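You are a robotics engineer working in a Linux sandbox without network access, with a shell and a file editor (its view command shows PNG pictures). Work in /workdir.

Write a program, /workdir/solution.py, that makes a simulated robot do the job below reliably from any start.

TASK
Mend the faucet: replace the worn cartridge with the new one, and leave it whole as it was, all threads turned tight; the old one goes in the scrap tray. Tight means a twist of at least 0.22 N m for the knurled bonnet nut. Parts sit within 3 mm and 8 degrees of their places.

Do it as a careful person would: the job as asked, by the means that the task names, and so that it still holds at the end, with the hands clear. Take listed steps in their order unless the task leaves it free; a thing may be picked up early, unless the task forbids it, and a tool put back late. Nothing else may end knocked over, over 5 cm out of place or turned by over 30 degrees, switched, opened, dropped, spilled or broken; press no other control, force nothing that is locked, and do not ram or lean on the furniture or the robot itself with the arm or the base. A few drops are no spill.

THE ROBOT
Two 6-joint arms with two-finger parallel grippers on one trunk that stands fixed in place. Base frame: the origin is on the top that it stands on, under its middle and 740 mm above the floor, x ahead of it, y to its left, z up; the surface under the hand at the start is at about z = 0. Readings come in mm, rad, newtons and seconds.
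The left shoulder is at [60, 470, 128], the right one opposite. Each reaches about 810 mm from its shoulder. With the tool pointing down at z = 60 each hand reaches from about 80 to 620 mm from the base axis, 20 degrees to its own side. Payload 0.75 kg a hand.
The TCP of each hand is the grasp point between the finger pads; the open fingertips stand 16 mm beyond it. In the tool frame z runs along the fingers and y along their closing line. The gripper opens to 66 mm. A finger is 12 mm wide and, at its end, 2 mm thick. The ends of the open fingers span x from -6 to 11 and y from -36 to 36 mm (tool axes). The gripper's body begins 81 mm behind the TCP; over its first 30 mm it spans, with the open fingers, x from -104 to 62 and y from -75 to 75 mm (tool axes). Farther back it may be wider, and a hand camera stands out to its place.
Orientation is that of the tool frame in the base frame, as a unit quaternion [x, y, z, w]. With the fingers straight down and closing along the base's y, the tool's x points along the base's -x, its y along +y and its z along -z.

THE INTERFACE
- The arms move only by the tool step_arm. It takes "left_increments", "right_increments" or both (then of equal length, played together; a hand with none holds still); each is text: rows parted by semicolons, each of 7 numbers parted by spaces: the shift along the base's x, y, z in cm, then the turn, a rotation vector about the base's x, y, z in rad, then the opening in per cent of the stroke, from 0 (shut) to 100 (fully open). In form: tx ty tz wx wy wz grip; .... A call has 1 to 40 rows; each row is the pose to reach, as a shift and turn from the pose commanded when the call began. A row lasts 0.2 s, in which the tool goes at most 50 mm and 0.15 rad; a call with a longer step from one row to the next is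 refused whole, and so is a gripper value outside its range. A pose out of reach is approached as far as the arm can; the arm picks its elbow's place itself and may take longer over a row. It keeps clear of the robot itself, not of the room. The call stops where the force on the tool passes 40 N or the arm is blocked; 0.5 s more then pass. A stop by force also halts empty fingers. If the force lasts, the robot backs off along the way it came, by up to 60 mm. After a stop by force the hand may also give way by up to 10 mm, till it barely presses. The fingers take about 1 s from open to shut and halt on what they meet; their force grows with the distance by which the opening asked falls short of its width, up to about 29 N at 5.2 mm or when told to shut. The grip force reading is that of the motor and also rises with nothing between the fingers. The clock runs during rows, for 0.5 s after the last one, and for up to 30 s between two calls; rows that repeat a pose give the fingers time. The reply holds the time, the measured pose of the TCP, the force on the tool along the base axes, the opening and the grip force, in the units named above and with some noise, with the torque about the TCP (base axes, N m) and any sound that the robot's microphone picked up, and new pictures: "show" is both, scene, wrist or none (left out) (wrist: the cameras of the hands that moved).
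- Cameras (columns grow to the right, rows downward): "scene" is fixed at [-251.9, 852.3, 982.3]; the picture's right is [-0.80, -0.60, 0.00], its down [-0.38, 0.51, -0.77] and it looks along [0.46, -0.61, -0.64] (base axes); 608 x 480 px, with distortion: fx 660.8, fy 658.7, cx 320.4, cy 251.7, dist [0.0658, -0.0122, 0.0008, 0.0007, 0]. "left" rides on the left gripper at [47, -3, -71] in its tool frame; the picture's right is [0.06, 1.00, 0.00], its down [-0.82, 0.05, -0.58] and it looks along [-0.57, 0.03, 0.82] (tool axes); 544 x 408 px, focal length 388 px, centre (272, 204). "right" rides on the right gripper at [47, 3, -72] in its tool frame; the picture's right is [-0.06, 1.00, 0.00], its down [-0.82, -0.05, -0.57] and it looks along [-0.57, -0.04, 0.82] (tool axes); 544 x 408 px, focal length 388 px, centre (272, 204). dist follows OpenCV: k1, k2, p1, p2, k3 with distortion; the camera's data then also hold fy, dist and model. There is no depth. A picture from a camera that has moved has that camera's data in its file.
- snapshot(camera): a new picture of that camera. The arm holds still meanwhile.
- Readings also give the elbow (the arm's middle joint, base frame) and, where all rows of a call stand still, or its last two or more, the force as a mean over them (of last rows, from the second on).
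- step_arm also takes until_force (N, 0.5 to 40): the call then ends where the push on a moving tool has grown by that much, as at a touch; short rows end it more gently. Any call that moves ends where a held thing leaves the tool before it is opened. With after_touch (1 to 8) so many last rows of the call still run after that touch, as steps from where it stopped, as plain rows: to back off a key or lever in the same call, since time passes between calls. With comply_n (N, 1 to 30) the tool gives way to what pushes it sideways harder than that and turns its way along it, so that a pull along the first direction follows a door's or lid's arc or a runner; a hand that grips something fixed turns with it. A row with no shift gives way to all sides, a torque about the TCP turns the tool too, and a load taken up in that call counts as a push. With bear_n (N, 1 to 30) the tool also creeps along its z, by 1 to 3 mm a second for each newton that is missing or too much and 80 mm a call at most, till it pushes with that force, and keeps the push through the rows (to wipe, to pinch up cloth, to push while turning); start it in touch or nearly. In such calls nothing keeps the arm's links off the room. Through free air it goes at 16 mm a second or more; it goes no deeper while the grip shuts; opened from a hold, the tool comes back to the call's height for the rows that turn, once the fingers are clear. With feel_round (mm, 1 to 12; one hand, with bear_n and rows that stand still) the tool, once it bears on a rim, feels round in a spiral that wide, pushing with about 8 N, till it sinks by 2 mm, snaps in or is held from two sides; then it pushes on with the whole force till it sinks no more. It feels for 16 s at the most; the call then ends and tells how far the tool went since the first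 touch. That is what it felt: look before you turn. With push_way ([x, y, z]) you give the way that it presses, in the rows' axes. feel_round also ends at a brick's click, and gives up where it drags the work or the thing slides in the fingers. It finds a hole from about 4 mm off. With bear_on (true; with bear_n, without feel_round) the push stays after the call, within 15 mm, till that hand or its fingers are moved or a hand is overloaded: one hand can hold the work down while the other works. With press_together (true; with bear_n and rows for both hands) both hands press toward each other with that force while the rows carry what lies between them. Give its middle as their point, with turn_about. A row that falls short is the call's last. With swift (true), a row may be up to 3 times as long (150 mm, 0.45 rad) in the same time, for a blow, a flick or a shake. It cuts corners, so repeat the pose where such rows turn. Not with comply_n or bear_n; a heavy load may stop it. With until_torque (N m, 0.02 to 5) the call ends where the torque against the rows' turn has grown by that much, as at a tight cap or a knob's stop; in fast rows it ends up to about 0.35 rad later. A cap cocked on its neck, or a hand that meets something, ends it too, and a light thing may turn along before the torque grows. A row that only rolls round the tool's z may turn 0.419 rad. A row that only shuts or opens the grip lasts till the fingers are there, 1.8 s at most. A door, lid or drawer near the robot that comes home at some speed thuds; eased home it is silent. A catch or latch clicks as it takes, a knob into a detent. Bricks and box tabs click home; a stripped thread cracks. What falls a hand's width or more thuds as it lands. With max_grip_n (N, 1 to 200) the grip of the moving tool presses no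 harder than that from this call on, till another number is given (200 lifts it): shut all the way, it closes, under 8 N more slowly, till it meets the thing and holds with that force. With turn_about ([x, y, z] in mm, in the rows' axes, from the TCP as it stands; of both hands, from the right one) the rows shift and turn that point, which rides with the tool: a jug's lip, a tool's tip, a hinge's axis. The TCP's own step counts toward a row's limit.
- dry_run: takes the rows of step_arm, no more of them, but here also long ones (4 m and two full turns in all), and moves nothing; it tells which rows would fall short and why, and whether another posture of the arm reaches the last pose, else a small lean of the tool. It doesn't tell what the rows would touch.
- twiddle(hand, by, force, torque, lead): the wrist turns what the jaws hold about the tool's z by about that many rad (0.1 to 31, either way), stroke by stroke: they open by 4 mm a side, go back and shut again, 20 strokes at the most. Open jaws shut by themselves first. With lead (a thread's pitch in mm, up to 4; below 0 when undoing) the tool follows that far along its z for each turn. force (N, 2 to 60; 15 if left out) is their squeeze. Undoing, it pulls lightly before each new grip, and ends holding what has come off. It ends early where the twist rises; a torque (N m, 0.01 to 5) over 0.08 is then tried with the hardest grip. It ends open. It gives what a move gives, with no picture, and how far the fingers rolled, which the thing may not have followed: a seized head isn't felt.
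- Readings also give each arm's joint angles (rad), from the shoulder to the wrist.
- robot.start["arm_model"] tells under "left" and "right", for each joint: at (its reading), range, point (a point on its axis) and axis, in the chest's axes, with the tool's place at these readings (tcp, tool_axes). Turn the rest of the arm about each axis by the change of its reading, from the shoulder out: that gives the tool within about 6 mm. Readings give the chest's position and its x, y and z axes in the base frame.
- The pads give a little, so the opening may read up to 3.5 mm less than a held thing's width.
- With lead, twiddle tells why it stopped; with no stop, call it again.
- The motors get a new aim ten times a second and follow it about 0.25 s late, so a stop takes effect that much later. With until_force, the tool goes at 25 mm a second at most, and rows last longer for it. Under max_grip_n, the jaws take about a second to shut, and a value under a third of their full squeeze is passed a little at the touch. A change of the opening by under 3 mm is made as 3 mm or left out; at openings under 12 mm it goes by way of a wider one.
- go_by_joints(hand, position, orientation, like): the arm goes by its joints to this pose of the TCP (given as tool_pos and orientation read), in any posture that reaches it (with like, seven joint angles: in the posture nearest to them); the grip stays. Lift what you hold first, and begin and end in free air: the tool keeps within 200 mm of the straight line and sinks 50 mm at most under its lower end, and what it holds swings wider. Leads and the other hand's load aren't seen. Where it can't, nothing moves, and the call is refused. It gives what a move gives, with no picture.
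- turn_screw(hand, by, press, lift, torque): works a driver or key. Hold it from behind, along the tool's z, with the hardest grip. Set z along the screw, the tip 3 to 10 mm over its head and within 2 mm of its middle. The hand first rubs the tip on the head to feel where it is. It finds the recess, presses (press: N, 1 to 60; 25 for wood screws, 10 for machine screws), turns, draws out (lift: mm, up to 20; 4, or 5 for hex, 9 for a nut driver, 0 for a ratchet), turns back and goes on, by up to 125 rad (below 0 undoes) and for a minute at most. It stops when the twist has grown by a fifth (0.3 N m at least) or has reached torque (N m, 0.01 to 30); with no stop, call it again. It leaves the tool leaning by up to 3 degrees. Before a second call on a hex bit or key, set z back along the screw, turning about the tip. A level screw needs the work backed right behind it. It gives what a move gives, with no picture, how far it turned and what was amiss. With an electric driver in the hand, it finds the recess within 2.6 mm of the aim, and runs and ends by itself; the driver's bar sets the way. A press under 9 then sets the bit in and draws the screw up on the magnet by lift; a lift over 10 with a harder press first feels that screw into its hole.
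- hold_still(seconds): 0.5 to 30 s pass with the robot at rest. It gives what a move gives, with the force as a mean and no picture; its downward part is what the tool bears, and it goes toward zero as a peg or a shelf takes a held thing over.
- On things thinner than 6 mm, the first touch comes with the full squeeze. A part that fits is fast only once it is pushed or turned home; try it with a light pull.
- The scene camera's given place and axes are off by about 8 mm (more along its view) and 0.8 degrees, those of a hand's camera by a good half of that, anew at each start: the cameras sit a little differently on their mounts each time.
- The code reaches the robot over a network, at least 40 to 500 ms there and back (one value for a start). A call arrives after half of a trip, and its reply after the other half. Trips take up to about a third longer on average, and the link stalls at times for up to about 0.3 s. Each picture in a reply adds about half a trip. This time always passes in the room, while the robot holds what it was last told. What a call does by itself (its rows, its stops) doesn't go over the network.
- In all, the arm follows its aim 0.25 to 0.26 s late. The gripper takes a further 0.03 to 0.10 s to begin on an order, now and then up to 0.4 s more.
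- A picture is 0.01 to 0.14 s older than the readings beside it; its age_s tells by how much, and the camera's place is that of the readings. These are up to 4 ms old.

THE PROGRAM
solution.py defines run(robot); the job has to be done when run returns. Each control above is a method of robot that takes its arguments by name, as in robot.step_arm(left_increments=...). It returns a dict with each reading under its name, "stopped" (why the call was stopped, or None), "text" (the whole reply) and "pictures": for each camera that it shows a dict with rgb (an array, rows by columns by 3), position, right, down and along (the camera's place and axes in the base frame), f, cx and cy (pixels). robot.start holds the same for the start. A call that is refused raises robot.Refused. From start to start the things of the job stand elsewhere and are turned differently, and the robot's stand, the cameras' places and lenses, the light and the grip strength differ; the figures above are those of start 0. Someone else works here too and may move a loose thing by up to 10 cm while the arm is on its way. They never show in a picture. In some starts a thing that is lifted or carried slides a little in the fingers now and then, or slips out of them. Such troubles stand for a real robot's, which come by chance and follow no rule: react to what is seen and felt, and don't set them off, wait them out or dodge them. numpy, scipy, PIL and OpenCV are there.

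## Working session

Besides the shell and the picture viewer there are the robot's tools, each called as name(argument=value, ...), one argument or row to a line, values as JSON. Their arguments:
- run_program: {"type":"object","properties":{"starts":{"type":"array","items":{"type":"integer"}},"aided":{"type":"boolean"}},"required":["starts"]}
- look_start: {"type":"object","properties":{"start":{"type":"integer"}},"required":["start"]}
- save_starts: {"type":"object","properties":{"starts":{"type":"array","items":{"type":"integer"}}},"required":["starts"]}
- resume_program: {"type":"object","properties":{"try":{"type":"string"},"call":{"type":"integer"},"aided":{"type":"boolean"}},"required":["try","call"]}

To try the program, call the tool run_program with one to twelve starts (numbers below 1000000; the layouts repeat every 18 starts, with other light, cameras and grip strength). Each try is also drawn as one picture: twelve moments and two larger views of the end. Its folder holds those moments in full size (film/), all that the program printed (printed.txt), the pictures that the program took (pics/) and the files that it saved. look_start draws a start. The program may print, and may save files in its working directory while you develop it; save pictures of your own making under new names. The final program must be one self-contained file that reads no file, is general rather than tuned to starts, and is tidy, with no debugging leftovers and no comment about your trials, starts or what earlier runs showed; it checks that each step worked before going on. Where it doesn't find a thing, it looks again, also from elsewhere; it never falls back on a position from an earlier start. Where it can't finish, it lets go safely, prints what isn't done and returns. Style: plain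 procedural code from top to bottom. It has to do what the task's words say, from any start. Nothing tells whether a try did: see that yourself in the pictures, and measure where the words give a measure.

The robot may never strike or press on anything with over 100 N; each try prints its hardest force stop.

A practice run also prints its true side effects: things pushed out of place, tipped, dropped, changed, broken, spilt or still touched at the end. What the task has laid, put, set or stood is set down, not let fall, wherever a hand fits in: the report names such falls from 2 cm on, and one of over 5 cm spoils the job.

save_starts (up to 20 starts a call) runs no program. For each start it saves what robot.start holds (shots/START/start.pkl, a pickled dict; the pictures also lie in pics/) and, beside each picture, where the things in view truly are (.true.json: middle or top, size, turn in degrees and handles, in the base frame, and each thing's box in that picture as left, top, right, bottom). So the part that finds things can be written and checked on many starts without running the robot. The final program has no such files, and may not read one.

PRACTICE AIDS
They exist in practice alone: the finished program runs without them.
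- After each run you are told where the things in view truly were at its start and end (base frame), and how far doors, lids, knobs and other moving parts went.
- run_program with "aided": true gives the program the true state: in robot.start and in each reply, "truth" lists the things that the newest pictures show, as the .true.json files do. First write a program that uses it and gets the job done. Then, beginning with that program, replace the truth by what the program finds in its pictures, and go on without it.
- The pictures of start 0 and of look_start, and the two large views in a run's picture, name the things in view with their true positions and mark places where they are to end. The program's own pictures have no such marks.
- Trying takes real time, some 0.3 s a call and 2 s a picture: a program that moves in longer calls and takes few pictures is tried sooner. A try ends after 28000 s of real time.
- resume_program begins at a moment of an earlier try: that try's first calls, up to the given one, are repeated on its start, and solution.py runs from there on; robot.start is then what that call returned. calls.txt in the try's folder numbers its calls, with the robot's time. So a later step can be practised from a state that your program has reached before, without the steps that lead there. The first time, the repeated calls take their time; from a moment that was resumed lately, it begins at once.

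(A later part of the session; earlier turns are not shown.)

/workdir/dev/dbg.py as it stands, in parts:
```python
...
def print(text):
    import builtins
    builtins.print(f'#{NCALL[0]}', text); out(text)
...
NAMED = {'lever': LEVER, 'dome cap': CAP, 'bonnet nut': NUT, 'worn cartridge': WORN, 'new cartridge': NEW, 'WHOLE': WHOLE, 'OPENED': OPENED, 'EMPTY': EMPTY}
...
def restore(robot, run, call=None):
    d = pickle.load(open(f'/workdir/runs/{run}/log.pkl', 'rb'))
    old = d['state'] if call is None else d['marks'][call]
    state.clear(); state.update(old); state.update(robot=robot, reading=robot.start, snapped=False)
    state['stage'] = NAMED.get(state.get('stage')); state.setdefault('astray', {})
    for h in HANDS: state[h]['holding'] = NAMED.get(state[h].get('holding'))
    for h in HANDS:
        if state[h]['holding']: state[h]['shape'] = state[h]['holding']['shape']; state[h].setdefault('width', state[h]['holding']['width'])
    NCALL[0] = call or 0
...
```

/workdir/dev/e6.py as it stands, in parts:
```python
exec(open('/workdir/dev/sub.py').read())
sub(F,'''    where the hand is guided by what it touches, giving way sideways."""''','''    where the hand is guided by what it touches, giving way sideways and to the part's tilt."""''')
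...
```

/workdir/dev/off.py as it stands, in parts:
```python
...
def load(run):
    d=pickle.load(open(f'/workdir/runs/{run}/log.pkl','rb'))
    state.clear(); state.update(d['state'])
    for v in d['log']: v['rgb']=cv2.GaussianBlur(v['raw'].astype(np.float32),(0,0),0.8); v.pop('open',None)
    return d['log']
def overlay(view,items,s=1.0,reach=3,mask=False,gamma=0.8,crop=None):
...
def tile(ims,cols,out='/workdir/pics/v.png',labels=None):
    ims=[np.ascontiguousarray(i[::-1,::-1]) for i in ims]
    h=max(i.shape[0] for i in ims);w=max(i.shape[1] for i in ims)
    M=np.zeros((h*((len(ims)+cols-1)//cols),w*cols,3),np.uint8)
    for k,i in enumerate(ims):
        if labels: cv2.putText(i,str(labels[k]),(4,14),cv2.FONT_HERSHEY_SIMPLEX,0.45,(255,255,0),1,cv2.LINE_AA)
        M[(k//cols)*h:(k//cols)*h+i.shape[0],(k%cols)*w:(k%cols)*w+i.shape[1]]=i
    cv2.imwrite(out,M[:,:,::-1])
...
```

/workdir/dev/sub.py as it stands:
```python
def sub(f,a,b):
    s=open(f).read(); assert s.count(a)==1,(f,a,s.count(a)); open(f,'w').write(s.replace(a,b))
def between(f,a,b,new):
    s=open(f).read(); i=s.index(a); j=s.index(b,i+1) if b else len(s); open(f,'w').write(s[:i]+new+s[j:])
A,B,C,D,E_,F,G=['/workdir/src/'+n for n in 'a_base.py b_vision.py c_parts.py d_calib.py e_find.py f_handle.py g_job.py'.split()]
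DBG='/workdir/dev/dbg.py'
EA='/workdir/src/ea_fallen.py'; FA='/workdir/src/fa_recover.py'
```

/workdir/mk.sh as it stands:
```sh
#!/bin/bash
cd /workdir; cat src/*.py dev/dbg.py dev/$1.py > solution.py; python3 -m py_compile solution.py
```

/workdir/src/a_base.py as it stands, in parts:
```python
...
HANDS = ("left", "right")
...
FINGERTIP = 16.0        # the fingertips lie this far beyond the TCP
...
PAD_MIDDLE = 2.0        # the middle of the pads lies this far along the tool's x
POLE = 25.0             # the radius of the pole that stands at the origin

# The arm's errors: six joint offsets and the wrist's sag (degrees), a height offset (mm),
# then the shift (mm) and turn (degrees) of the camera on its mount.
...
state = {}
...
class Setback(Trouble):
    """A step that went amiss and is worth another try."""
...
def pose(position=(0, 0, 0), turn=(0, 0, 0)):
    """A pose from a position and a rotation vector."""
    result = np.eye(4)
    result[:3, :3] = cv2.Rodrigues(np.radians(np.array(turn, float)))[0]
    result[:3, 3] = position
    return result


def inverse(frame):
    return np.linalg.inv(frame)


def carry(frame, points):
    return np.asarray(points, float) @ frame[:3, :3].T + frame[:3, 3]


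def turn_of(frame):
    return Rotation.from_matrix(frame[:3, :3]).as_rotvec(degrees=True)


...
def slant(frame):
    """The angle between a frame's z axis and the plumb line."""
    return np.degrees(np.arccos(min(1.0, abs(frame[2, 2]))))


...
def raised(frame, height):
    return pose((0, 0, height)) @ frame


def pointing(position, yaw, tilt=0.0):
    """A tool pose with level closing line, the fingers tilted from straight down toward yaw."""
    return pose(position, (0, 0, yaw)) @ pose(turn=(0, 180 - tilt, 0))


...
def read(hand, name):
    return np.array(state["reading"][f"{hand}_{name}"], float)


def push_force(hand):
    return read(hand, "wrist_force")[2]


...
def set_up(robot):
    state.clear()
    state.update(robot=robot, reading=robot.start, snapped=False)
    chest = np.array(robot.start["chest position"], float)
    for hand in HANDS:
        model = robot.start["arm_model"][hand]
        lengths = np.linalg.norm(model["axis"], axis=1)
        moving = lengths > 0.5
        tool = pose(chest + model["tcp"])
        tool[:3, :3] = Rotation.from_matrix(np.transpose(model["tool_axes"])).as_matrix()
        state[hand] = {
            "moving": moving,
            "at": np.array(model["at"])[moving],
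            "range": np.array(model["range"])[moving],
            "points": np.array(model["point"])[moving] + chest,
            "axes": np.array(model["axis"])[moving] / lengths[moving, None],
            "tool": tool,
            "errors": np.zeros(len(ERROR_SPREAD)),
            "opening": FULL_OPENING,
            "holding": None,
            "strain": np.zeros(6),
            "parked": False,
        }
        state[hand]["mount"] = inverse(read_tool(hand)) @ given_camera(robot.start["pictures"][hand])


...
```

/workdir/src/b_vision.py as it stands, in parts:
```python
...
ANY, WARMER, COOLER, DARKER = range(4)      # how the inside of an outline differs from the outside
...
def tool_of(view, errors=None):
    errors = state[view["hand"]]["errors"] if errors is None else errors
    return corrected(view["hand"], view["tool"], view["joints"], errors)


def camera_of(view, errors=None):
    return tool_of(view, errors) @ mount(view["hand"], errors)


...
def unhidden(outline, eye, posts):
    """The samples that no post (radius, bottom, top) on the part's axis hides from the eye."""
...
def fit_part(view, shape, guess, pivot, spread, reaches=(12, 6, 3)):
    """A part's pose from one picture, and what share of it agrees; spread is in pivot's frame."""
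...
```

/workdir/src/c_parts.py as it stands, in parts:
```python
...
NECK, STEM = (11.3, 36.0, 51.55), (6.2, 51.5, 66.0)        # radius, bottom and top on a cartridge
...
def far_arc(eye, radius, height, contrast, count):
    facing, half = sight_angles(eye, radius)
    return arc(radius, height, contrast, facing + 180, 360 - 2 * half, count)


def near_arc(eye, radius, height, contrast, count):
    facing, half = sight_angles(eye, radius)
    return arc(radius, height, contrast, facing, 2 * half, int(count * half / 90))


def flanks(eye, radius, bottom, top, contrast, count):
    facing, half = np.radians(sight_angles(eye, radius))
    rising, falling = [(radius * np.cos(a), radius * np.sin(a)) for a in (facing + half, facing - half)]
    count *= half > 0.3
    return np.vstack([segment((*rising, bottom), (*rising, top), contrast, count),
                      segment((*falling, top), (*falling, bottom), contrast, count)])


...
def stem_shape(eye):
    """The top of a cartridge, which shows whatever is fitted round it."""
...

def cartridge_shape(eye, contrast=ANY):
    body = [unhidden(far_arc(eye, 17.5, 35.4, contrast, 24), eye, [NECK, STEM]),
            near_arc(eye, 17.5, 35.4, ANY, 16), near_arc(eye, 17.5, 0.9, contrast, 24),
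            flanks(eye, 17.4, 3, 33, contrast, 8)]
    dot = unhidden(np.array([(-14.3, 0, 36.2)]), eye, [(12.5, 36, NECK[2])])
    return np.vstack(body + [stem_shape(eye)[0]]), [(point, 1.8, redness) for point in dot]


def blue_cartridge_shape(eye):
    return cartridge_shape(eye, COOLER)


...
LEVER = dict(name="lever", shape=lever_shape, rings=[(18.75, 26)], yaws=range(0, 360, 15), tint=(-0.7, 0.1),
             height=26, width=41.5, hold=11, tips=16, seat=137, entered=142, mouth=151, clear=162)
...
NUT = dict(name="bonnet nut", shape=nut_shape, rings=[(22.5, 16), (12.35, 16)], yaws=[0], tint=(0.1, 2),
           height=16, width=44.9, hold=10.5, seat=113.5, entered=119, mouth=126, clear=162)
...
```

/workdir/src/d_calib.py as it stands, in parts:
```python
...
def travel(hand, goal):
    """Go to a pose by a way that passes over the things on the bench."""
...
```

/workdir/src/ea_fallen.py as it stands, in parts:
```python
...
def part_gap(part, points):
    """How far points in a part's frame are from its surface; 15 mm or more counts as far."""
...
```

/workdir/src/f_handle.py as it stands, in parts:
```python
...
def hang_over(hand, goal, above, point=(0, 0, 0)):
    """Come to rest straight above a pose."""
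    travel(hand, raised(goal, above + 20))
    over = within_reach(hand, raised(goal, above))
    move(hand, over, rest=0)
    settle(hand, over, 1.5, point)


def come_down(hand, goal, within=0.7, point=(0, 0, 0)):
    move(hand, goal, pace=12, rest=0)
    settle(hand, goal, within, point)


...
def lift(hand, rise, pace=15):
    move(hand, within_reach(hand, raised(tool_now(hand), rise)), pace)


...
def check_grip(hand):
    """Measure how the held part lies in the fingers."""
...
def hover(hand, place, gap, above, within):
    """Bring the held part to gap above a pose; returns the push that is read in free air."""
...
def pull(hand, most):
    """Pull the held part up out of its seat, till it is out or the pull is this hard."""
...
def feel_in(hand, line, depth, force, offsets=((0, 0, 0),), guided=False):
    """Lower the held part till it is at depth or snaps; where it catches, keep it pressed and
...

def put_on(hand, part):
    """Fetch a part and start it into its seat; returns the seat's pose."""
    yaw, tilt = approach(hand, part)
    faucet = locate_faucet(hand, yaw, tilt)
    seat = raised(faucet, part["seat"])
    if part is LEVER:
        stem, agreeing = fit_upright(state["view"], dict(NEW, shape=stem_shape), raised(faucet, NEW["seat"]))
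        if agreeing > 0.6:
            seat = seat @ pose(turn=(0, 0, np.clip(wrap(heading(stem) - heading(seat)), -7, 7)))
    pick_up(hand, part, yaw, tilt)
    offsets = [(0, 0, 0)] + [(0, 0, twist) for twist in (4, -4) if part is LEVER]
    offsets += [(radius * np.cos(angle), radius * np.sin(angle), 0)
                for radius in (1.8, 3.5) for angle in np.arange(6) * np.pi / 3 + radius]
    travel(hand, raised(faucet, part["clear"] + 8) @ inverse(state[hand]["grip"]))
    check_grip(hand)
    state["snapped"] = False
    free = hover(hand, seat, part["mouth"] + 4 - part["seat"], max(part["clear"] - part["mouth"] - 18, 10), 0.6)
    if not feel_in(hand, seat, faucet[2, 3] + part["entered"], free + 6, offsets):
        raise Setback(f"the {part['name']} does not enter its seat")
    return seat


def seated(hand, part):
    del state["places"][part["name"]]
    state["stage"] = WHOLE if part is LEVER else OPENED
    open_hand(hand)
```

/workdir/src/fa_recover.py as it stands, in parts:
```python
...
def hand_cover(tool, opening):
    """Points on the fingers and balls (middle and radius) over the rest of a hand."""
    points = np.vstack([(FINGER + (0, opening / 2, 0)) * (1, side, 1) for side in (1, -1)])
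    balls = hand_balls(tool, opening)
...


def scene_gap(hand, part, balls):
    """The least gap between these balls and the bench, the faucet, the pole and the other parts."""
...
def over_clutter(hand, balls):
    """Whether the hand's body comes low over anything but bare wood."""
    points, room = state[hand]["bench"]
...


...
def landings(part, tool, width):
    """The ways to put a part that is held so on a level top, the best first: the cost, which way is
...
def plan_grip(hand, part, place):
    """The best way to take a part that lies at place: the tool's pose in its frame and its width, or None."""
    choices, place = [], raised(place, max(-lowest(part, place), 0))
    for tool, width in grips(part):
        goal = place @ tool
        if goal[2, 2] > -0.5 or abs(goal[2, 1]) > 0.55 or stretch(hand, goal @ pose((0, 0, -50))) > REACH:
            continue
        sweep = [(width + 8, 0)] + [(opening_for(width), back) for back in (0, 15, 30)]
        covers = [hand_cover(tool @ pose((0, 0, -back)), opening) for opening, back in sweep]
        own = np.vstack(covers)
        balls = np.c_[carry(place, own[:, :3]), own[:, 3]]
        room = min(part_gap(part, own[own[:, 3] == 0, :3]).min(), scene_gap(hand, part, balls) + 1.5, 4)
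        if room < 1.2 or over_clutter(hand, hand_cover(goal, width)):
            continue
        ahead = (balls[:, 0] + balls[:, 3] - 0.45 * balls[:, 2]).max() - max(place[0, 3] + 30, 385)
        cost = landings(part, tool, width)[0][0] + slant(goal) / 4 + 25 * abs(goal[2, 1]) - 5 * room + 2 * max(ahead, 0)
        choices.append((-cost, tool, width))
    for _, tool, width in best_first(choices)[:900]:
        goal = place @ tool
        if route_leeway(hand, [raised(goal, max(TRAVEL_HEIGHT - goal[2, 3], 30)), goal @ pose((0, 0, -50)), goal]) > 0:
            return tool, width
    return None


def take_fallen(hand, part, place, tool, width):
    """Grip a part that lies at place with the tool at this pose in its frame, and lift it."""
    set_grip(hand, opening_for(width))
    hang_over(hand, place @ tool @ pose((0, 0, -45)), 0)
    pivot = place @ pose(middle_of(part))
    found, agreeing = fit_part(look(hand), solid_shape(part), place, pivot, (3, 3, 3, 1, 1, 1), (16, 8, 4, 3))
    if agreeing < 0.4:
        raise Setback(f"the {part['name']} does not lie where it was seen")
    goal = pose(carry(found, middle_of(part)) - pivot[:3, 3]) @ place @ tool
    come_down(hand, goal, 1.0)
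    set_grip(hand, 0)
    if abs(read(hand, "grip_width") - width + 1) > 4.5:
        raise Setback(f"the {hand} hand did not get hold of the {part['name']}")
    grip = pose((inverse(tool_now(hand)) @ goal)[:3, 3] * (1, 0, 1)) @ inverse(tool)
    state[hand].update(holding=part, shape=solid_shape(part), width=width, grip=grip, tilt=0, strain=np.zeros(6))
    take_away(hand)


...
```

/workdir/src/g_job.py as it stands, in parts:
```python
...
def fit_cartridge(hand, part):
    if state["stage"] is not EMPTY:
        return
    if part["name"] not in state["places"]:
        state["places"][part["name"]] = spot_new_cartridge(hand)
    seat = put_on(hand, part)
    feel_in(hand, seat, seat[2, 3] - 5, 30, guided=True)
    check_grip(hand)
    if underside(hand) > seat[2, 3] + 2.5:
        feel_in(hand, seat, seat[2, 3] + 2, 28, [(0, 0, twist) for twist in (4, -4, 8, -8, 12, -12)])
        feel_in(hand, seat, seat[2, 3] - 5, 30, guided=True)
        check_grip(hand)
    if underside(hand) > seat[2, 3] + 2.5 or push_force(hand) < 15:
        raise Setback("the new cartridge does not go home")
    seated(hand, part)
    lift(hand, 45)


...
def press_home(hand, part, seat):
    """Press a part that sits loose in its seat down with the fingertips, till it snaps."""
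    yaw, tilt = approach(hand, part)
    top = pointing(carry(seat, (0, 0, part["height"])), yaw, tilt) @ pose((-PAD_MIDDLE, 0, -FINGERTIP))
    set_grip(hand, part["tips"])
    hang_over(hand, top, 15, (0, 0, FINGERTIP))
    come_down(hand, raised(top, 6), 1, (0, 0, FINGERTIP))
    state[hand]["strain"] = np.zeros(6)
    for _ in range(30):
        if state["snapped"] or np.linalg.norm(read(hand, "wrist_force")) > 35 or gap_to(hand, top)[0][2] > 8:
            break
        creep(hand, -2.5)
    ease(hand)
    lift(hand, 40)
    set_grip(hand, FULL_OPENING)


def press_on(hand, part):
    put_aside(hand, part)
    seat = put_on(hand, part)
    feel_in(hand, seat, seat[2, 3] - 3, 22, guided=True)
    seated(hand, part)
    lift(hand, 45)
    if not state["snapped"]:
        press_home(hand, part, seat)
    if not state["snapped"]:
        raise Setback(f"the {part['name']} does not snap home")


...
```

```bash
cd /workdir && cat > dev/t53.py <<'EOF'
exec(open('/workdir/dev/off.py').read())
def top_shape(eye):
    body = [unhidden(far_arc(eye, 17.5, 35.4, ANY, 24), eye, [NECK, STEM]), near_arc(eye, 17.5, 35.4, ANY, 16)]
    return np.vstack(body + [stem_shape(eye)[0]]), cartridge_shape(eye)[1]
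def cg(view, grip, tilt, shape, pen=0.007):
    tool = tool_of(view)
    pivot = tool @ pose((PAD_MIDDLE, 0, 8), (0, tilt, 0))
    best, most = None, 0
    for slide, swing in sorted(product(range(-12, 13, 3), range(-18, 19, 6)), key=lambda s: np.hypot(s[0], s[1] / 2)):
        for twist in (0, -9, 9):
            guess = pivot @ pose((0, 0, slide), (0, swing, twist)) @ inverse(pivot) @ tool @ grip
            found, agreeing = fit_part(view, shape, guess, pivot, (3, 0.7, 3, 1.5, 3, 8), (14, 8, 4, 3, 3))
            slid = inverse(pivot) @ found @ inverse(tool @ grip) @ pivot
            agreeing -= pen * np.hypot(np.linalg.norm(slid[:3, 3]), np.linalg.norm(turn_of(slid)) / 1.5)
            if agreeing > most: best, most = found, agreeing
        if most > 0.74: break
    return best, most
import os
ims=[];labs=[]
for run in sorted(os.listdir('/workdir/runs')):
    if not run.startswith(('047','045','044','046')): continue
    log=load(run)
    for i,v in enumerate(log):
        if 'check_grip' in v['who'] and v['who'].split('check_grip<')[1].startswith('fit_cartridge'):
            h=v['hand']; state[h]['errors']=v['errors']
            tr=[t for t in v['truth'] if 'new cart' in t['name']]
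            tilt=slant(tool_of(v))
            b,m=cg(v,v['grip'],round(tilt),top_shape)
            print(run,i,f"truth {tr[0]['foot_top_z'][0] if tr else None} tilt {tr[0]['tilt'] if tr else None} handtilt {tilt:.0f} prior u {(tool_of(v)@v['grip'])[2,3]:.1f} -> {m:.2f} u {b[2,3]:.1f} lean {np.degrees(b[:2,2]).round(1)}",flush=True)
            if run in('047_start1016','044_start16','047_start111'): ims.append(overlay(v,[(top_shape,inverse(camera_of(v))@b)],1.0,crop=(100,60,440,400))); labs.append(run)
tile(ims,3,labels=labs)
EOF
python3 dev/t53.py
```

```text
044_start1 40 truth 95.0 tilt 3 handtilt 5 prior u 94.4 -> 0.80 u 95.4 lean [0.1 1.1]
044_start1 41 truth 85.0 tilt 1 handtilt 5 prior u 85.1 -> 0.80 u 82.0 lean [ 3.  -2.1]
044_start14 40 truth 85.0 tilt 1 handtilt 5 prior u 83.7 -> 0.82 u 85.1 lean [-0.4  3.5]
044_start16 41 truth 96.0 tilt 4 handtilt 14 prior u 92.8 -> 0.82 u 97.1 lean [-0.9  0.4]
044_start16 42 truth 85.0 tilt 2 handtilt 19 prior u 85.2 -> 0.86 u 85.5 lean [ 1.1 -1.7]
044_start2 41 truth 95.0 tilt 3 handtilt 25 prior u 92.1 -> 0.80 u 94.8 lean [ 2.6 -5.1]
044_start2 42 truth 85.0 tilt 2 handtilt 27 prior u 84.5 -> 0.87 u 84.6 lean [ 2.  -4.2]
044_start7 47 truth 85.0 tilt 0 handtilt 32 prior u 83.4 -> 0.74 u 85.4 lean [-2.1  3.6]
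044_start9 48 truth 85.0 tilt 1 handtilt 4 prior u 83.9 -> 0.76 u 85.8 lean [-0.7  1.4]
045_start108 41 truth 101.0 tilt 6 handtilt 19 prior u 100.8 -> 0.79 u 101.1 lean [-0.9  3.5]
045_start108 56 truth 85.0 tilt 0 handtilt 19 prior u 84.9 -> 0.79 u 84.8 lean [ 1.3 -0.7]
045_start112 42 truth 85.0 tilt 0 handtilt 3 prior u 83.5 -> 0.83 u 84.1 lean [ 0.5 -0.7]
045_start119 41 truth 85.0 tilt 0 handtilt 3 prior u 82.6 -> 0.75 u 84.4 lean [ 0.3 -0.8]
045_start120 40 truth 85.0 tilt 1 handtilt 4 prior u 84.1 -> 0.81 u 85.5 lean [-1.7  3. ]
045_start121 40 truth 85.0 tilt 0 handtilt 3 prior u 83.4 -> 0.78 u 84.7 lean [-0.3  0.7]
045_start123 40 truth 91.0 tilt 2 handtilt 25 prior u 89.6 -> 0.72 u 90.8 lean [ 2.1 -4.2]
045_start123 41 truth 85.0 tilt 1 handtilt 26 prior u 84.5 -> 0.76 u 84.5 lean [ 0.5 -3. ]
045_start125 40 truth 85.0 tilt 2 handtilt 20 prior u 84.9 -> 0.72 u 85.5 lean [ 1.1 -1.7]
046_start108 7 truth 85.0 tilt 0 handtilt 13 prior u 84.2 -> 0.90 u 81.8 lean [ 1.9 -2.6]
047_start1008 42 truth 85.0 tilt 1 handtilt 13 prior u 83.9 -> 0.86 u 82.7 lean [ 2.7 -3.2]
047_start1011 39 truth 85.0 tilt 0 handtilt 3 prior u 82.5 -> 0.82 u 85.4 lean [0.2 0. ]
047_start1014 42 truth 85.0 tilt 2 handtilt 10 prior u 83.6 -> 0.85 u 85.1 lean [ 0.6 -1.7]
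047_start1016 40 truth 85.0 tilt 0 handtilt 1 prior u 81.8 -> 0.78 u 84.0 lean [ 0.6 -0.8]
047_start1016 54 truth 85.0 tilt 0 handtilt 2 prior u 81.7 -> 0.76 u 84.2 lean [ 0.2 -0.3]
047_start1018 41 truth 85.0 tilt 0 handtilt 2 prior u 84.1 -> 0.80 u 84.5 lean [ 0.5 -1.2]
047_start1022 40 truth 85.0 tilt 0 handtilt 2 prior u 82.4 -> 0.76 u 84.8 lean [ 0.4 -1. ]
047_start1024 41 truth 88.0 tilt 2 handtilt 9 prior u 87.9 -> 0.74 u 88.4 lean [-1.4  0.3]
047_start1024 42 truth 85.0 tilt 2 handtilt 10 prior u 85.1 -> 0.89 u 85.3 lean [ 1.  -2.5]
047_start1027 40 truth 85.0 tilt 0 handtilt 2 prior u 83.6 -> 0.80 u 85.5 lean [-2.4  2.8]
047_start111 39 truth 85.0 tilt 0 handtilt 1 prior u 81.9 -> 0.84 u 84.8 lean [ 0.5 -0.5]
```

```bash
cd /workdir && awk '/^#(50[5-9]|5[1-5][0-9]|56[0-4]) /' runs/047_start1008/trace.txt | cut -c1-200 | sed 's/ t=[0-9.]*//; s/w=.*//' | awk '{ $2=substr($2,1,6); print }' | head -42; grep 'look.*dome' runs/047_start1008/trace.txt | sed 's/.*\(look [0-9]*\).*\(chrome dome[^;]*\).*/\1 \2/' | sed -n '18,34p'
```

```text
#505 move<l r p=[ 158.9 -133.3 41.6] ya
#506 move<t r p=[ 160.1 -127.3 202.8] ya
#507 move<t r p=[376.1 -10.3 207.1] ya
#508 move<t r p=[378.4 -10.2 190.2] ya
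#509 look<l r p=[378.5 -10.1 190.2] ya
#510 move<t r p=[382.2 -11.9 184.5] ya
#511 move<h r p=[380.5 -10.1 168.9] ya
#512 settle r p=[379.3 -10.5 163.5] ya
#513 move<c r p=[378.9 -9.1 148.1] ya
#514 settle r p=[378.4 -10.2 145.1] ya
#515 creep< r p=[378.9 -9.9 143.8] ya
#516 creep< r p=[378.5 -9.8 143. ] ya
#517 creep< r p=[378.5 -9.8 143. ] ya
#518 creep< r p=[378.5 -9.8 143. ] ya
#519 creep< r p=[378.5 -9.8 143. ] ya
#520 creep< r p=[378.5 -9.8 143. ] ya
#521 creep< r p=[378.5 -9.8 143. ] ya
#522 creep< r p=[378.5 -9.8 143. ] ya
#523 creep< r p=[378.5 -9.8 142.9] ya
#524 creep< r p=[378.5 -9.8 142.9] ya
#525 creep< r p=[378.5 -9.8 142.8] ya
#526 creep< r p=[378.5 -9.8 142.8] ya
#527 creep< r p=[378.9 -9.8 142.1] ya
#528 creep< r p=[379. -9.8 142. ] ya
#529 creep< r p=[379. -9.7 141.9] ya
#530 creep< r p=[379.3 -9.2 140.6] ya
#531 creep< r p=[379.7 -9.1 138.4] ya
#532 creep< r p=[379.6 -9.1 138.3] ya
#533 creep< r p=[379.6 -9.2 138.3] ya
#534 creep< r p=[379.5 -9.2 138.2] ya
#535 creep< r p=[379.5 -9.3 138.1] ya
#536 creep< r p=[379. -9.5 137. ] ya
#537 creep< r p=[379. -9.5 137. ] ya
#538 creep< r p=[379. -9.5 137. ] ya
#539 creep< r p=[379.1 -9.5 137. ] ya
#540 creep< r p=[379.1 -9.6 137. ] ya
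#541 creep< r p=[379. -9.5 136.9] ya
#542 creep< r p=[379. -9.5 136.9] ya
#543 creep< r p=[379. -9.6 136.9] ya
#544 creep< r p=[379.1 -9.5 136.8] ya
#545 creep< r p=[379.1 -9.5 136.8] ya
#546 creep< r p=[379.1 -9.5 136.8] ya
look 17 chrome dome cap [375.0, -7.0, 121.0] yaw -115.0 tilt 0 z [107.0, 135.0]
look 18 chrome dome cap [375.0, -7.0, 121.0] yaw -115.0 tilt 0 z [107.0, 135.0]
look 19 chrome dome cap [375.0, -7.0, 121.0] yaw -115.0 tilt 0 z [107.0, 135.0]
look 20 chrome dome cap [375.0, -7.0, 121.0] yaw -115.0 tilt 0 z [107.0, 135.0]
look 21 chrome dome cap [375.0, -7.0, 121.0] yaw -115.0 tilt 0 z [107.0, 135.0]
look 22 chrome dome cap [375.0, -7.0, 121.0] yaw -115.0 tilt 0 z [107.0, 135.0]
look 23 chrome dome cap [376.0, -9.0, 121.0] yaw -116.0 tilt 0 z [107.0, 135.0]
look 24 chrome dome cap [376.0, -9.0, 121.0] yaw -116.0 tilt 0 z [107.0, 135.0]
look 25 chrome dome cap [376.0, -9.0, 121.0] yaw -116.0 tilt 0 z [107.0, 135.0]
look 26 chrome dome cap [157.0, -133.0, 80.0] yaw -99.0 tilt 2 z [65.0, 94.0]
look 27 chrome dome cap [159.0, -129.0, 14.0] yaw -106.0 tilt 0 z [0.0, 28.0]
look 28 chrome dome cap [159.0, -129.0, 14.0] yaw -106.0 tilt 0 z [0.0, 28.0]
look 29 chrome dome cap [159.0, -129.0, 14.0] yaw -106.0 tilt 0 z [0.0, 28.0]
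look 30 chrome dome cap [159.0, -129.0, 14.0] yaw -106.0 tilt 0 z [0.0, 28.0]
look 31 chrome dome cap [159.0, -129.0, 14.0] yaw -106.0 tilt 0 z [0.0, 28.0]
look 32 chrome dome cap [159.0, -129.0, 14.0] yaw -106.0 tilt 0 z [0.0, 28.0]
look 33 chrome dome cap [159.0, -129.0, 14.0] yaw -106.0 tilt 0 z [0.0, 28.0]
```

```bash
cd /workdir && cat dev/show.sh; awk '/^#(51[4-9]|5[2-5][0-9]|56[0-4]) /' runs/047_start1008/trace.txt | sed 's/ t=[0-9.]*//; s/ w=.*//; s/creep[a-z_<]*//; s/p=\[[^]]*\]//; s/yaw=[-0-9.]*//' | awk 'NR<20 || NR%2==0'; grep -n 'pull #\|check_grip' runs/047_start1008/trace.txt | sed -n '1,8p'
```

```text
#!/bin/bash
# show.sh RUN PATTERN [every]
grep -E "^#[0-9]+ $2" /workdir/runs/$1/trace.txt | awk -v n=${3:-1} 'NR%n==0{$2="";$3="";$4="";print}' | sed 's/ w=[0-9.]*//; s/ p=\[[^]]*\]//; s/  */ /g' | cut -c1-130
#514 settle<come_down<hover<p r   z=[3.5 3.8] u=[377.2 -11.9 127.9] F=[-3.6, -5.6, -0.1] T=[0.09, 0.03, -0.06]
#515  r   z=[3.4 3.7] u=[377.7 -11.6 126.6] F=[2.3, 4.6, 6.5] T=[-0.14, 0.2, -0.04]
#516  r   z=[3.6 3.8] u=[377.3 -11.4 125.8] F=[4.1, 4.7, 10.4] T=[-0.23, 0.26, -0.02]
#517  r   z=[3.6 3.8] u=[377.3 -11.4 125.8] F=[4.2, 4.4, 9.0] T=[-0.22, 0.19, -0.06]
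#518  r   z=[3.7 3.7] u=[377.3 -11.5 125.8] F=[3.6, 4.4, 8.1] T=[-0.22, 0.21, -0.05]
#519  r   z=[3.7 3.7] u=[377.3 -11.5 125.8] F=[2.4, 4.7, 7.6] T=[-0.2, 0.18, -0.05]
#520  r   z=[3.7 3.9] u=[377.4 -11.4 125.8] F=[3.9, 4.9, 9.8] T=[-0.27, 0.24, -0.08]
#521  r   z=[3.7 3.9] u=[377.4 -11.4 125.8] F=[3.0, 5.4, 10.4] T=[-0.26, 0.19, -0.04]
#522  r   z=[3.8 3.9] u=[377.4 -11.4 125.8] F=[-2.2, -2.0, 4.7] T=[-0.14, 0.1, -0.06]
#523  r   z=[3.8 3.9] u=[377.4 -11.4 125.7] F=[1.9, 4.6, 10.3] T=[-0.33, 0.22, -0.1]
#524  r   z=[3.8 3.9] u=[377.4 -11.4 125.7] F=[-4.3, -4.9, 5.8] T=[-0.13, 0.07, -0.09]
#525  r   z=[3.8 3.9] u=[377.4 -11.4 125.6] F=[-0.2, 1.3, 9.6] T=[-0.36, 0.22, -0.08]
#526  r   z=[3.8 3.9] u=[377.4 -11.4 125.6] F=[-6.3, -7.6, 6.8] T=[-0.1, 0.07, -0.04]
#527  r   z=[3.9 4.1] u=[377.8 -11.4 124.9] F=[-1.1, -0.5, 11.6] T=[-0.35, 0.16, -0.1]
#528  r   z=[3.9 4.1] u=[377.9 -11.4 124.8] F=[-4.2, -4.0, 8.2] T=[-0.33, 0.19, -0.06]
#529  r   z=[3.9 4.1] u=[377.9 -11.3 124.7] F=[-3.9, -4.5, 8.6] T=[-0.28, 0.24, -0.08]
#530  r   z=[3.7 3.9] u=[378.2 -10.8 123.4] F=[-8.6, -11.9, 6.5] T=[-0.12, 0.14, -0.03]
#531  r   z=[3.8 3.9] u=[378.6 -10.7 121.2] F=[1.4, 3.3, 13.7] T=[-0.26, 0.24, -0.01]
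#532  r   z=[3.8 3.9] u=[378.5 -10.7 121.1] F=[-1.6, -2.1, 9.0] T=[-0.24, 0.28, -0.02]
#533  r   z=[3.9 4.1] u=[378.5 -10.8 121.1] F=[2.0, 2.5, 12.7] T=[-0.33, 0.27, 0.02]
#535  r   z=[4.  4.4] u=[378.5 -10.7 120.9] F=[3.1, 5.0, 12.1] T=[-0.28, 0.21, 0.03]
#537  r   z=[4.2 4.7] u=[378.1 -10.9 119.8] F=[-2.9, -4.0, 1.8] T=[0.27, -0.24, 0.02]
#539  r   z=[4.4 4.9] u=[378.1 -10.9 119.8] F=[6.4, 9.1, 11.8] T=[-0.17, 0.1, -0.01]
#541  r   z=[4.2 4.7] u=[378.1 -10.9 119.7] F=[0.8, 0.9, 2.4] T=[0.34, -0.21, 0.09]
#543  r   z=[4.4 4.8] u=[378.1 -11.  119.7] F=[8.8, 13.7, 10.9] T=[-0.1, 0.07, 0.04]
#545  r   z=[3.8 4.1] u=[378.  -11.1 119.6] F=[0.8, 1.4, 9.5] T=[0.15, -0.07, 0.13]
#547  r   z=[3.7 3.7] u=[378.  -11.1 119.6] F=[-4.1, -6.2, 7.6] T=[0.22, -0.1, 0.12]
#549  r   z=[3.6 3.7] u=[377.9 -11.1 119.5] F=[0.0, -1.5, 10.6] T=[0.05, 0.01, 0.21]
#551  r   z=[3.8 3.9] u=[378.  -11.  119.6] F=[7.2, 8.0, 13.0] T=[-0.12, 0.11, 0.13]
#553  r   z=[4.3 4.4] u=[377.9 -11.  119.6] F=[9.7, 12.2, 12.7] T=[-0.11, 0.09, 0.13]
#555  r   z=[4.4 4.6] u=[378.  -11.  119.6] F=[6.4, 7.3, 10.5] T=[0.0, 0.0, 0.06]
#557  r   z=[4.3 5. ] u=[378.  -11.  119.6] F=[12.1, 18.1, 12.6] T=[-0.09, -0.05, -0.09]
#559  r   z=[4.  4.6] u=[378.  -11.1 119.5] F=[8.5, 13.1, 15.0] T=[-0.13, 0.01, -0.17]
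#561  r   z=[3.7 4.5] u=[378.  -11.1 119.4] F=[0.5, 2.6, 9.3] T=[0.23, -0.27, -0.19]
#563  r   z=[3.3 4.2] u=[377.9 -11.2 119.4] F=[-2.0, 0.3, 9.4] T=[0.24, -0.23, -0.12]
97:**   pull #68 False 2 steps Fz -17..-11 side 9
119:**   pull #87 True 6 steps Fz -16..-3 side 7
132:#100 look<look<check_grip<set r t=171.4 p=[ 158.  -231.6   81.8] yaw=67.7 z=[ 5.5 13.3] u=[ 157.5 -232.8   62. ] F=[1.7, 0.0, 1.6] T=[-0.05, 0.0, 0.04] w=42.8 
134:**   check_grip #100 0.87 [ -1.9   0.2 -19. ] yaw -122.9 lean [ 0.7 -0.9]
180:**   pull #139 False 3 steps Fz -15..-2 side 8
204:**   pull #160 True 6 steps Fz -17..-0 side 7
215:#171 look<look<check_grip<set r t=267.9 p=[ 158.1 -131.6   88.1] yaw=73.5 z=[1.6 6.4] u=[ 157.8 -132.    66.3] F=[-0.7, 0.8, 1.0] T=[-0.06, -0.02, -0.05] w=50.7 
217:**   check_grip #171 0.76 [ -1.4  -0.1 -20. ] yaw -164.5 lean [-1.8  0. ]
```

```bash
cd /workdir && cat > dev/t54.py <<'EOF'
import re,sys,glob
pat=sys.argv[1] if len(sys.argv)>1 else '04[4-7]'
for d in sorted(glob.glob(f'runs/{pat}*')):
    t=open(d+'/trace.txt').read().split('\n')
    s=''; cur=''; inp=False
    for l in t:
        if l.startswith('** =='): cur=l.split()[5][:3]; 
        if re.match(r'#\d+ creep<feel_in<put_on',l): inp=True
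        if l.startswith('**   locate') and ('OPENED' in l or 'EMPTY' in l): tilt=l.split('tilt')[1].split()[0]
        if l.startswith('**   feel_in') and inp:
            inp=False; w=l.split(); s+=f" {cur}(t{tilt}):{w[4]}{'' if w[3]=='True' else 'X'}/s{w[9]}"
    print(d[5:],s)
EOF
python3 dev/t54.py
```

```text
044_start1  new(t0):6/s11 bon(t0):6/s9 dom(t0):12/s9 lev(t0):7/s12
044_start14  new(t0):6/s8 bon(t0):5/s1 dom(t0):8/s1 lev(t0):6/s2
044_start16  new(t8):7/s14 bon(t0):6/s13 dom(t0):9/s11 lev(t4):8/s13
044_start2  new(t16):6/s14 bon(t0):6/s2 dom(t0):12/s8 lev(t0):7/s6
044_start7  new(t22):10/s12 bon(t0):7/s7 dom(t0):8/s2 lev(t0):7/s7
044_start9  new(t0):5/s6 bon(t0):7/s2 dom(t0):16/s8 lev(t0):6/s2
045_start108  new(t12):12/s12 new(t14):3/s13 bon(t6):11/s11 dom(t6):18/s15 lev(t14):6/s13
045_start111 
045_start112  new(t0):5/s2 bon(t0):10/s8 dom(t0):7/s2 lev(t0):8/s7
045_start119  new(t0):6/s4 bon(t0):8/s5 dom(t0):11/s6 lev(t0):27/s12
045_start120  new(t0):5/s8 bon(t0):5/s4 dom(t0):7/s4 lev(t0):8/s9
045_start121  new(t0):5/s2 bon(t0):7/s7 dom(t0):8/s3 lev(t0):8/s4
045_start123  new(t16):2/s9 bon(t0):6/s7 dom(t0):10/s5 lev(t0):11/s9
045_start125  new(t14):6/s13 bon(t0):5/s2 dom(t0):8/s2 lev(t0):8/s6
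046_start108  new(t12):4/s6 bon(t4):7/s11 dom(t6):44/s17 lev(t12):8/s14
047_start1008  new(t12):4/s8 bon(t6):8/s7 dom(t6):50X/s22 dom(t6):8/s11 lev(t14):5/s13
047_start1011  new(t0):5/s12 bon(t0):7/s9 dom(t0):13/s8 lev(t0):6/s11
047_start1013 
047_start1014  new(t10):5/s7 bon(t0):6/s7 dom(t0):7/s10 lev(t0):4/s9
047_start1016  new(t0):6/s5 new(t0):6/s1 bon(t0):8/s5 dom(t0):16/s8 lev(t0):7/s3
047_start1018  new(t0):7/s9 bon(t0):9/s6 dom(t0):10/s5 lev(t0):8/s9
047_start1022  new(t0):6/s9 bon(t0):6/s5 dom(t0):11/s6 lev(t0):6/s3
047_start1024  new(t8):3/s11 bon(t0):8/s13 dom(t0):12/s13 lev(t4):5/s12
047_start1027  new(t0):7/s9 bon(t0):6/s7 dom(t0):10/s9 lev(t0):7/s10
047_start111  new(t0):5/s10 bon(t0):9/s10 dom(t0):9/s11 lev(t0):8/s11
```

```bash
cd /workdir && cat src/d_calib.py
```

```text
# ---------------------------------------------------------------- finding the faucet, calibrating

TRAVEL_HEIGHT = 205.0


def lever_guesses(view, height):
    """Poses of a lever standing at this height that would explain a pair of red and blue dots."""
    level = height + LEVER_DOTS[0, 2]
    reds, blues = [patches(colour(view["rgb"]) * open_area(view), 0.22) for colour in (redness, blueness)]
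    guesses = []
    for red in on_level(view, reds[reds[:, 2] < 900, :2], level):
        for blue in on_level(view, blues[blues[:, 2] < 900, :2], level):
            gap = blue - red
            if 6.5 < np.linalg.norm(gap) < 9.8:
                yaw = np.degrees(np.arctan2(gap[1], gap[0]))
                guesses.append(standing(*(red + gap / 2)[:2], height, yaw) @ pose((0, -LEVER_DOTS[0, 1], 0)))
    return guesses


def travel(hand, goal):
    """Go to a pose by a way that passes over the things on the bench."""
    start = tool_now(hand)
    if np.linalg.norm((goal - start)[:2, 3]) > 45 or abs(wrap(heading(goal) - heading(start))) > 45:
        for end in (start, goal):
            if end[2, 3] < TRAVEL_HEIGHT - 8:
                move(hand, within_reach(hand, raised(end, TRAVEL_HEIGHT - end[2, 3])), rest=0)
    move(hand, within_reach(hand, goal))


def parking_pose(hand):
    return pointing(shoulder(hand) + (210, 0, 150), 0)


def park(hand):
    if not state[hand]["parked"]:
        travel(hand, parking_pose(hand))
        state[hand]["parked"] = True


def calibrate_mount(hand, views):
    """Place the camera on its mount by the open fingers, which all these views show alike."""
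    arm = state[hand]
    mounts = [inverse(view["tool"]) @ view["given"] for view in views]
    arm["mount"] = pose(np.mean([m[:3, 3] for m in mounts], 0), np.mean([turn_of(m) for m in mounts], 0))
    blend = dict(views[0], rgb=np.max([view["rgb"] for view in views], 0) / 2
                 + np.mean([view["rgb"] for view in views], 0) / 2)
    sight = blend, fingers(np.mean([view["width"] for view in views]))
    arm["errors"], _ = fit([sight], lambda errors: [inverse(mount(hand, errors))],
                           arm["errors"], ERROR_SPREAD, (40, 20, 8, 3))
    for view in views:
        view.pop("open", None)
    return sight


def spot_faucet(view, near, turns):
    """The whole faucet's pose if this view shows it, for a hand that may not be calibrated. It is sought
    by the lever's dots and then by the lever's round top, about a pose turned by each of the turns."""
    guesses = [raised(lever, -LEVER["seat"]) @ pose(turn=(0, 0, turn))
               for lever in lever_guesses(view, LEVER["seat"])[:6] for turn in (0, -7, 7)]
    guesses += [standing(*place, heading(near) + turn)
                for place in ring_places(view, WHOLE["rings"], near[:3, 3], 70 + 4 * len(turns)) for turn in turns]
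    best, most = None, 0.58
    for guess in guesses:
        found, agreeing = fit_part(view, whole_faucet, guess, raised(guess, 163), (8, 8, 10, 3, 3, 6), (30, 16, 8, 3))
        if agreeing > most and slant(found) < 10:
            best, most = found, agreeing
        if most > 0.8:
            break
    return best


def find_faucet():
    for x, y, yaw in ((220, 240, -60), (280, 160, -70), (170, 160, -50), (200, 260, -20)):
        for hand in HANDS:
            move(hand, pointing((x, SIDE[hand] * y, 290), SIDE[hand] * yaw))
            view = look(hand)
            calibrate_mount(hand, [view])
            faucet = spot_faucet(view, standing(290, 0), range(0, 360, 15))
            park(hand)
            if faucet is not None:
                top = carry(faucet, (0, 0, LEVER["seat"]))
                return standing(top[0], top[1], 0, heading(faucet))
    raise Trouble("the faucet was not found")


def viewpoint(hand, target, yaw, tilt, distance):
    """The tool pose from which the camera has a point in the clear part of its picture."""
    in_tool = carry(state[hand]["mount"], np.array([0, -0.1, 1]) * distance)
    tool = pointing((0, 0, 0), yaw, tilt)
    return pose(np.array(target) - carry(tool, in_tool)) @ tool


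def calibrate(hand, faucet):
    """Look at the faucet from several sides, fit the arm's errors and return the faucet's pose."""
    arm = state[hand]
    outward = bearing(hand, faucet[:2, 3])[0]
    views = []
    wishes = [(0, -15, 290), (0, 0, 230), (-90, 0, 220), (-45, 0, 220), (45, 0, 220), (90, 0, 220),
              (135, 0, 220), (0, 25, 220), (-30, 15, 260), (30, 15, 260), (0, 35, 260), (0, -5, 330)]
    for swing, tilt, distance in wishes:
        for extra in (0, 8, 16):
            goal = viewpoint(hand, carry(faucet, (0, -10, 95)), outward + SIDE[hand] * swing, tilt + extra, distance)
            goal[2, 3] = max(goal[2, 3], 205)
            if route_leeway(hand, [goal]) > 0:
                move(hand, goal)
                views.append(look(hand))
                break
        if len(views) == 8:
            break
    if len(views) < 3:
        raise Trouble(f"the {hand} hand cannot get near the faucet")
    finger_sight = calibrate_mount(hand, views)
    founds = [spot_faucet(view, faucet, (0, -7, 7)) for view in views]
    seen = [None if found is None else inverse(camera_of(view)) @ found for view, found in zip(views, founds)]
    if sum(found is not None for found in seen) < 3:
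        raise Setback(f"the {hand} hand does not see the faucet")

    def placed(values):
        return pose((*values[-3:-1], 0)) @ faucet @ pose(turn=(0, 0, values[-1]))

    def frames(values):
        in_cameras = [inverse(camera_of(view, values[:-3])) @ placed(values) for view in views]
        return in_cameras + [inverse(mount(hand, values[:-3]))]

    def disagreement(values):
        marks = np.vstack([np.c_[SLAB, np.full(4, SLAB_TOP)], (0, 0, 163), (0, 0, 163)])
        gaps = [project(view, frame, marks) - project(view, found, marks)
                for view, found, frame in zip(views, seen, frames(values)) if found is not None]
        return np.r_[np.ravel(gaps) / 2, (values[8:11] - arm["errors"][8:11]) * 2, values / spread]

    spread = np.r_[ERROR_SPREAD, 100, 100, 30]
    values = least_squares(disagreement, np.r_[arm["errors"], 0, 0, 0], loss="soft_l1", x_scale=spread, max_nfev=20).x
    sights = [(view, whole_faucet) for view in views] + [finger_sight]
    values, agreeing = fit(sights, frames, values, spread, (10, 5, 3))
    if sum(agreeing[:-1]) < 0.5 * sum(in_sight(view, frame, whole_faucet) for view, frame in zip(views, frames(values))):
        raise Setback(f"the {hand} hand's views of the faucet do not agree")
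    arm["errors"] = values[:-3]
    return placed(values)
```

```bash
cd /workdir && grep -h 'has been moved\|was not found' runs/*/trace.txt | sort | uniq -c; python3 - <<'EOF'
import glob,re,numpy as np
for f in sorted(glob.glob('/workdir/runs/*/trace.txt')):
    for l in open(f):
        m=re.match(r'\*\*   locate #(\d+) (.*?) \[.*moved \[([^\]]*)\]',l)
        if m:
            v=np.array(m.group(3).split(),float)
            if np.hypot(*v[:2])>9: print(f.split('/')[3],m.group(1),m.group(2),v)
EOF
ls runs | wc -l
```

```text
      2 ** Setback: the lever has been moved.
028_start4 475 dome cap [70.3 36.6 -0.1]
031_start6 460 dome cap [64.6 -0.9  1.7]
031_start8 270 EMPTY [  1.2 -11.4  -0.4]
032_start16 107 WHOLE [ 10.5 -19.4   0.4]
044_start1 272 EMPTY [-0.1 -9.   1.6]
044_start7 273 new cartridge [-11.2  20.    0.1]
045_start112 274 EMPTY [ -1.3 -10.7   1.4]
045_start112 513 lever [-59.6 -25.   -0.4]
047_start1016 310 EMPTY [ 4.6 -8.4 -0.2]
047_start1018 529 lever [ 37.3 -47.1   1.1]
047_start111 300 EMPTY [-2.7 -9.3  1.1]
83
```

```bash
cd /workdir && cp -r src src_old6 && cat > /tmp/e1.py <<'EOF'
exec(open('/workdir/dev/sub.py').read())
between(C,'def cartridge_shape(eye','def blue_cartridge_shape','''def shoulder_shape(eye, contrast=ANY):
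    """As much of a cartridge as stands out of the faucet's bore."""
    rim = [unhidden(far_arc(eye, 17.5, 35.4, contrast, 24), eye, [NECK, STEM]), near_arc(eye, 17.5, 35.4, ANY, 16)]
    dot = unhidden(np.array([(-14.3, 0, 36.2)]), eye, [(12.5, 36, NECK[2])])
    return np.vstack(rim + [stem_shape(eye)[0]]), [(point, 1.8, redness) for point in dot]


def cartridge_shape(eye, contrast=ANY):
    outline, dots = shoulder_shape(eye, contrast)
    return np.vstack([outline, near_arc(eye, 17.5, 0.9, contrast, 24), flanks(eye, 17.4, 3, 33, contrast, 8)]), dots


''')
sub(G,'''    seat = put_on(hand, part)
    feel_in(hand, seat, seat[2, 3] - 5, 30, guided=True)
    check_grip(hand)
''','''    seat = put_on(hand, part)
    state[hand]["shape"] = shoulder_shape
    feel_in(hand, seat, seat[2, 3] - 5, 30, guided=True)
    check_grip(hand)
''')
sub(G,'''    feel_in(hand, seat, seat[2, 3] - 3, 22, guided=True)
    seated(hand, part)
''','''    feel_in(hand, seat, seat[2, 3] - 3, 22, guided=True)
    if not state["snapped"] and push_force(hand) < 8:
        raise Setback(f"the {part['name']} meets no seat")
    seated(hand, part)
''')
between(F,'''    offsets = [(0, 0, 0)] + [(0, 0, twist)''','def seated(','''    offsets = [(0, 0, 0)] + [(0, 0, twist) for twist in (4, -4) if part is LEVER] + ring(1.8, range(100, 460, 60))
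    gap, above = part["mouth"] + 4 - part["seat"], max(part["clear"] - part["mouth"] - 18, 10)
    for aim in [(0, 0, 0)] + ring(1.5, (0, 180, 120, 300, 240, 60)):
        travel(hand, raised(faucet, part["clear"] + 8) @ inverse(state[hand]["grip"]))
        check_grip(hand)
        state["snapped"] = False
        free = hover(hand, seat @ pose(aim), gap, above, 0.6)
        if feel_in(hand, seat @ pose(aim), faucet[2, 3] + part["entered"], free + 6, offsets):
            return seat
        if not pull(hand, 14):
            break
        lift(hand, 15, pace=8)
    raise Setback(f"the {part['name']} does not enter its seat")


''')
sub(F,'''def put_on(hand, part):
    """Fetch a part and start it into its seat; returns the seat's pose."""''','''def ring(radius, angles):
    return [(radius * np.cos(angle), radius * np.sin(angle), 0) for angle in np.radians(angles)]


def put_on(hand, part):
    """Fetch a part and start it into its seat, afresh a little to one side where it catches;
    returns the seat's pose."""''')
sub(FA,'''        room = min(part_gap(part, own[own[:, 3] == 0, :3]).min(), scene_gap(hand, part, balls) + 1.5, 4)
        if room < 1.2 or over_clutter(hand, hand_cover(goal, width)):
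            continue
        ahead = (balls[:, 0] + balls[:, 3] - 0.45 * balls[:, 2]).max() - max(place[0, 3] + 30, 385)
        cost = landings(part, tool, width)[0][0] + slant(goal) / 4 + 25 * abs(goal[2, 1]) - 5 * room + 2 * max(ahead, 0)
        choices.append((-cost, tool, width))
''','''        shut = hand_cover(goal, width)
        room = min(part_gap(part, own[own[:, 3] == 0, :3]).min(), scene_gap(hand, part, np.vstack([balls, shut])) + 1.5, 4)
        if room < 1.2 or over_clutter(hand, shut):
            continue
        ahead = (balls[:, 0] + balls[:, 3] - 0.45 * balls[:, 2]).max() - max(place[0, 3] + 30, 385)
        cost = landings(part, tool, width)[0][0] + slant(goal) / 4 + 25 * abs(goal[2, 1]) - 5 * room + 2 * max(ahead, 0)
        cost += abs(carry(tool, PAD)[2] - part["hold"]) * (place[2, 2] > 0.9)
        cost += 15 * sum(np.linalg.norm(carry(goal, PAD) - missed) < 6 for missed in state[hand]["missed"])
        choices.append((-cost, tool, width))
''')
sub(FA,'''    if abs(read(hand, "grip_width") - width + 1) > 4.5:
''','''    if abs(read(hand, "grip_width") - width + 1) > 4.5:
        state[hand]["missed"].append(carry(place @ tool, PAD))
''')
sub(A,'''            "parked": False,
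''','''            "parked": False,
            "missed": [],
''')
EOF
python3 /tmp/e1.py; grep -n 'PAD_MIDDLE' src/*.py
```

```text
src/a_base.py:27:PAD_MIDDLE = 2.0        # the middle of the pads lies this far along the tool's x
src/f_handle.py:7:    middle = 0 if part is NUT else PAD_MIDDLE
src/f_handle.py:102:    pivot = tool @ pose((PAD_MIDDLE, 0, 8), (0, arm["tilt"], 0))
src/f_handle.py:236:        tool = tool @ pose(turn=(0, 0, spin)) @ pose((-PAD_MIDDLE, 0, -FINGERTIP))
src/fa_recover.py:59:            yield line @ pose(turn=(0, angle, 0)) @ pose(turn=(0, 0, flip)) @ pose((-PAD_MIDDLE, 0, -8)), width
src/g_job.py:156:    top = pointing(carry(seat, (0, 0, part["height"])), yaw, tilt) @ pose((-PAD_MIDDLE, 0, -FINGERTIP))
```

```bash
cd /workdir && cat > /tmp/e2.py <<'EOF'
exec(open('/workdir/dev/sub.py').read())
sub(A,'''PAD_MIDDLE = 2.0        # the middle of the pads lies this far along the tool's x
POLE = 25.0             # the radius of the pole that stands at the origin
''','''POLE = 25.0             # the radius of the pole that stands at the origin
PAD, TIPS = np.array([(2, 0, 8), (2, 0, FINGERTIP)])        # the middle of the pads and of the tips, in the tool
''')
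sub(F,'''    middle = 0 if part is NUT else PAD_MIDDLE
    return pointing(carry(place, (0, 0, part["hold"] + tilt / 20)), yaw, tilt) @ pose((-middle, 0, -8))
''','''    middle = PAD * (0, 0, 1) if part is NUT else PAD
    return pointing(carry(place, (0, 0, part["hold"] + tilt / 20)), yaw, tilt) @ pose(-middle)
''')
sub(F,'pose((PAD_MIDDLE, 0, 8), (0, arm["tilt"], 0))','pose(PAD, (0, arm["tilt"], 0))')
sub(F,'pose((-PAD_MIDDLE, 0, -FINGERTIP))','pose(-TIPS)')
sub(FA,'pose((-PAD_MIDDLE, 0, -8))','pose(-PAD)')
sub(G,'pose((-PAD_MIDDLE, 0, -FINGERTIP))','pose(-TIPS)')
sub(G,'hang_over(hand, top, 15, (0, 0, FINGERTIP))','hang_over(hand, top, 15, TIPS)')
sub(G,'come_down(hand, raised(top, 6), 1, (0, 0, FINGERTIP))','come_down(hand, raised(top, 6), 1, TIPS)')
sub(DBG,"    for h in HANDS: state[h]['holding'] = NAMED.get(state[h].get('holding'))\n","    for h in HANDS: state[h]['holding'] = NAMED.get(state[h].get('holding')); state[h].setdefault('missed', [])\n")
EOF
python3 /tmp/e2.py; echo 047_start1013 > dev/goon.txt; ./mk.sh goon; grep '^\*\* ==' runs/047_start1013/trace.txt runs/047_start1008/trace.txt; sed -n '218,221p' runs/047_start1013/calls.txt | cut -c1-100
```

```text
runs/047_start1013/trace.txt:** == call 45 put_aside lever
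runs/047_start1013/trace.txt:** == call 116 put_aside dome cap
runs/047_start1013/trace.txt:** == call 163 put_aside bonnet nut
runs/047_start1013/trace.txt:** == call 219 scrap worn cartridge
runs/047_start1008/trace.txt:** == call 48 put_aside lever
runs/047_start1008/trace.txt:** == call 114 put_aside dome cap
runs/047_start1008/trace.txt:** == call 186 put_aside bonnet nut
runs/047_start1008/trace.txt:** == call 248 scrap worn cartridge
runs/047_start1008/trace.txt:** == call 304 fit_cartridge new cartridge
runs/047_start1008/trace.txt:** == call 391 screw_on bonnet nut
runs/047_start1008/trace.txt:** == call 480 press_on dome cap
runs/047_start1008/trace.txt:** == call 669 press_on lever
218 371.5 s step_arm
219 372.7 s step_arm
220 374.4 s step_arm
221 377.0 s step_arm
```

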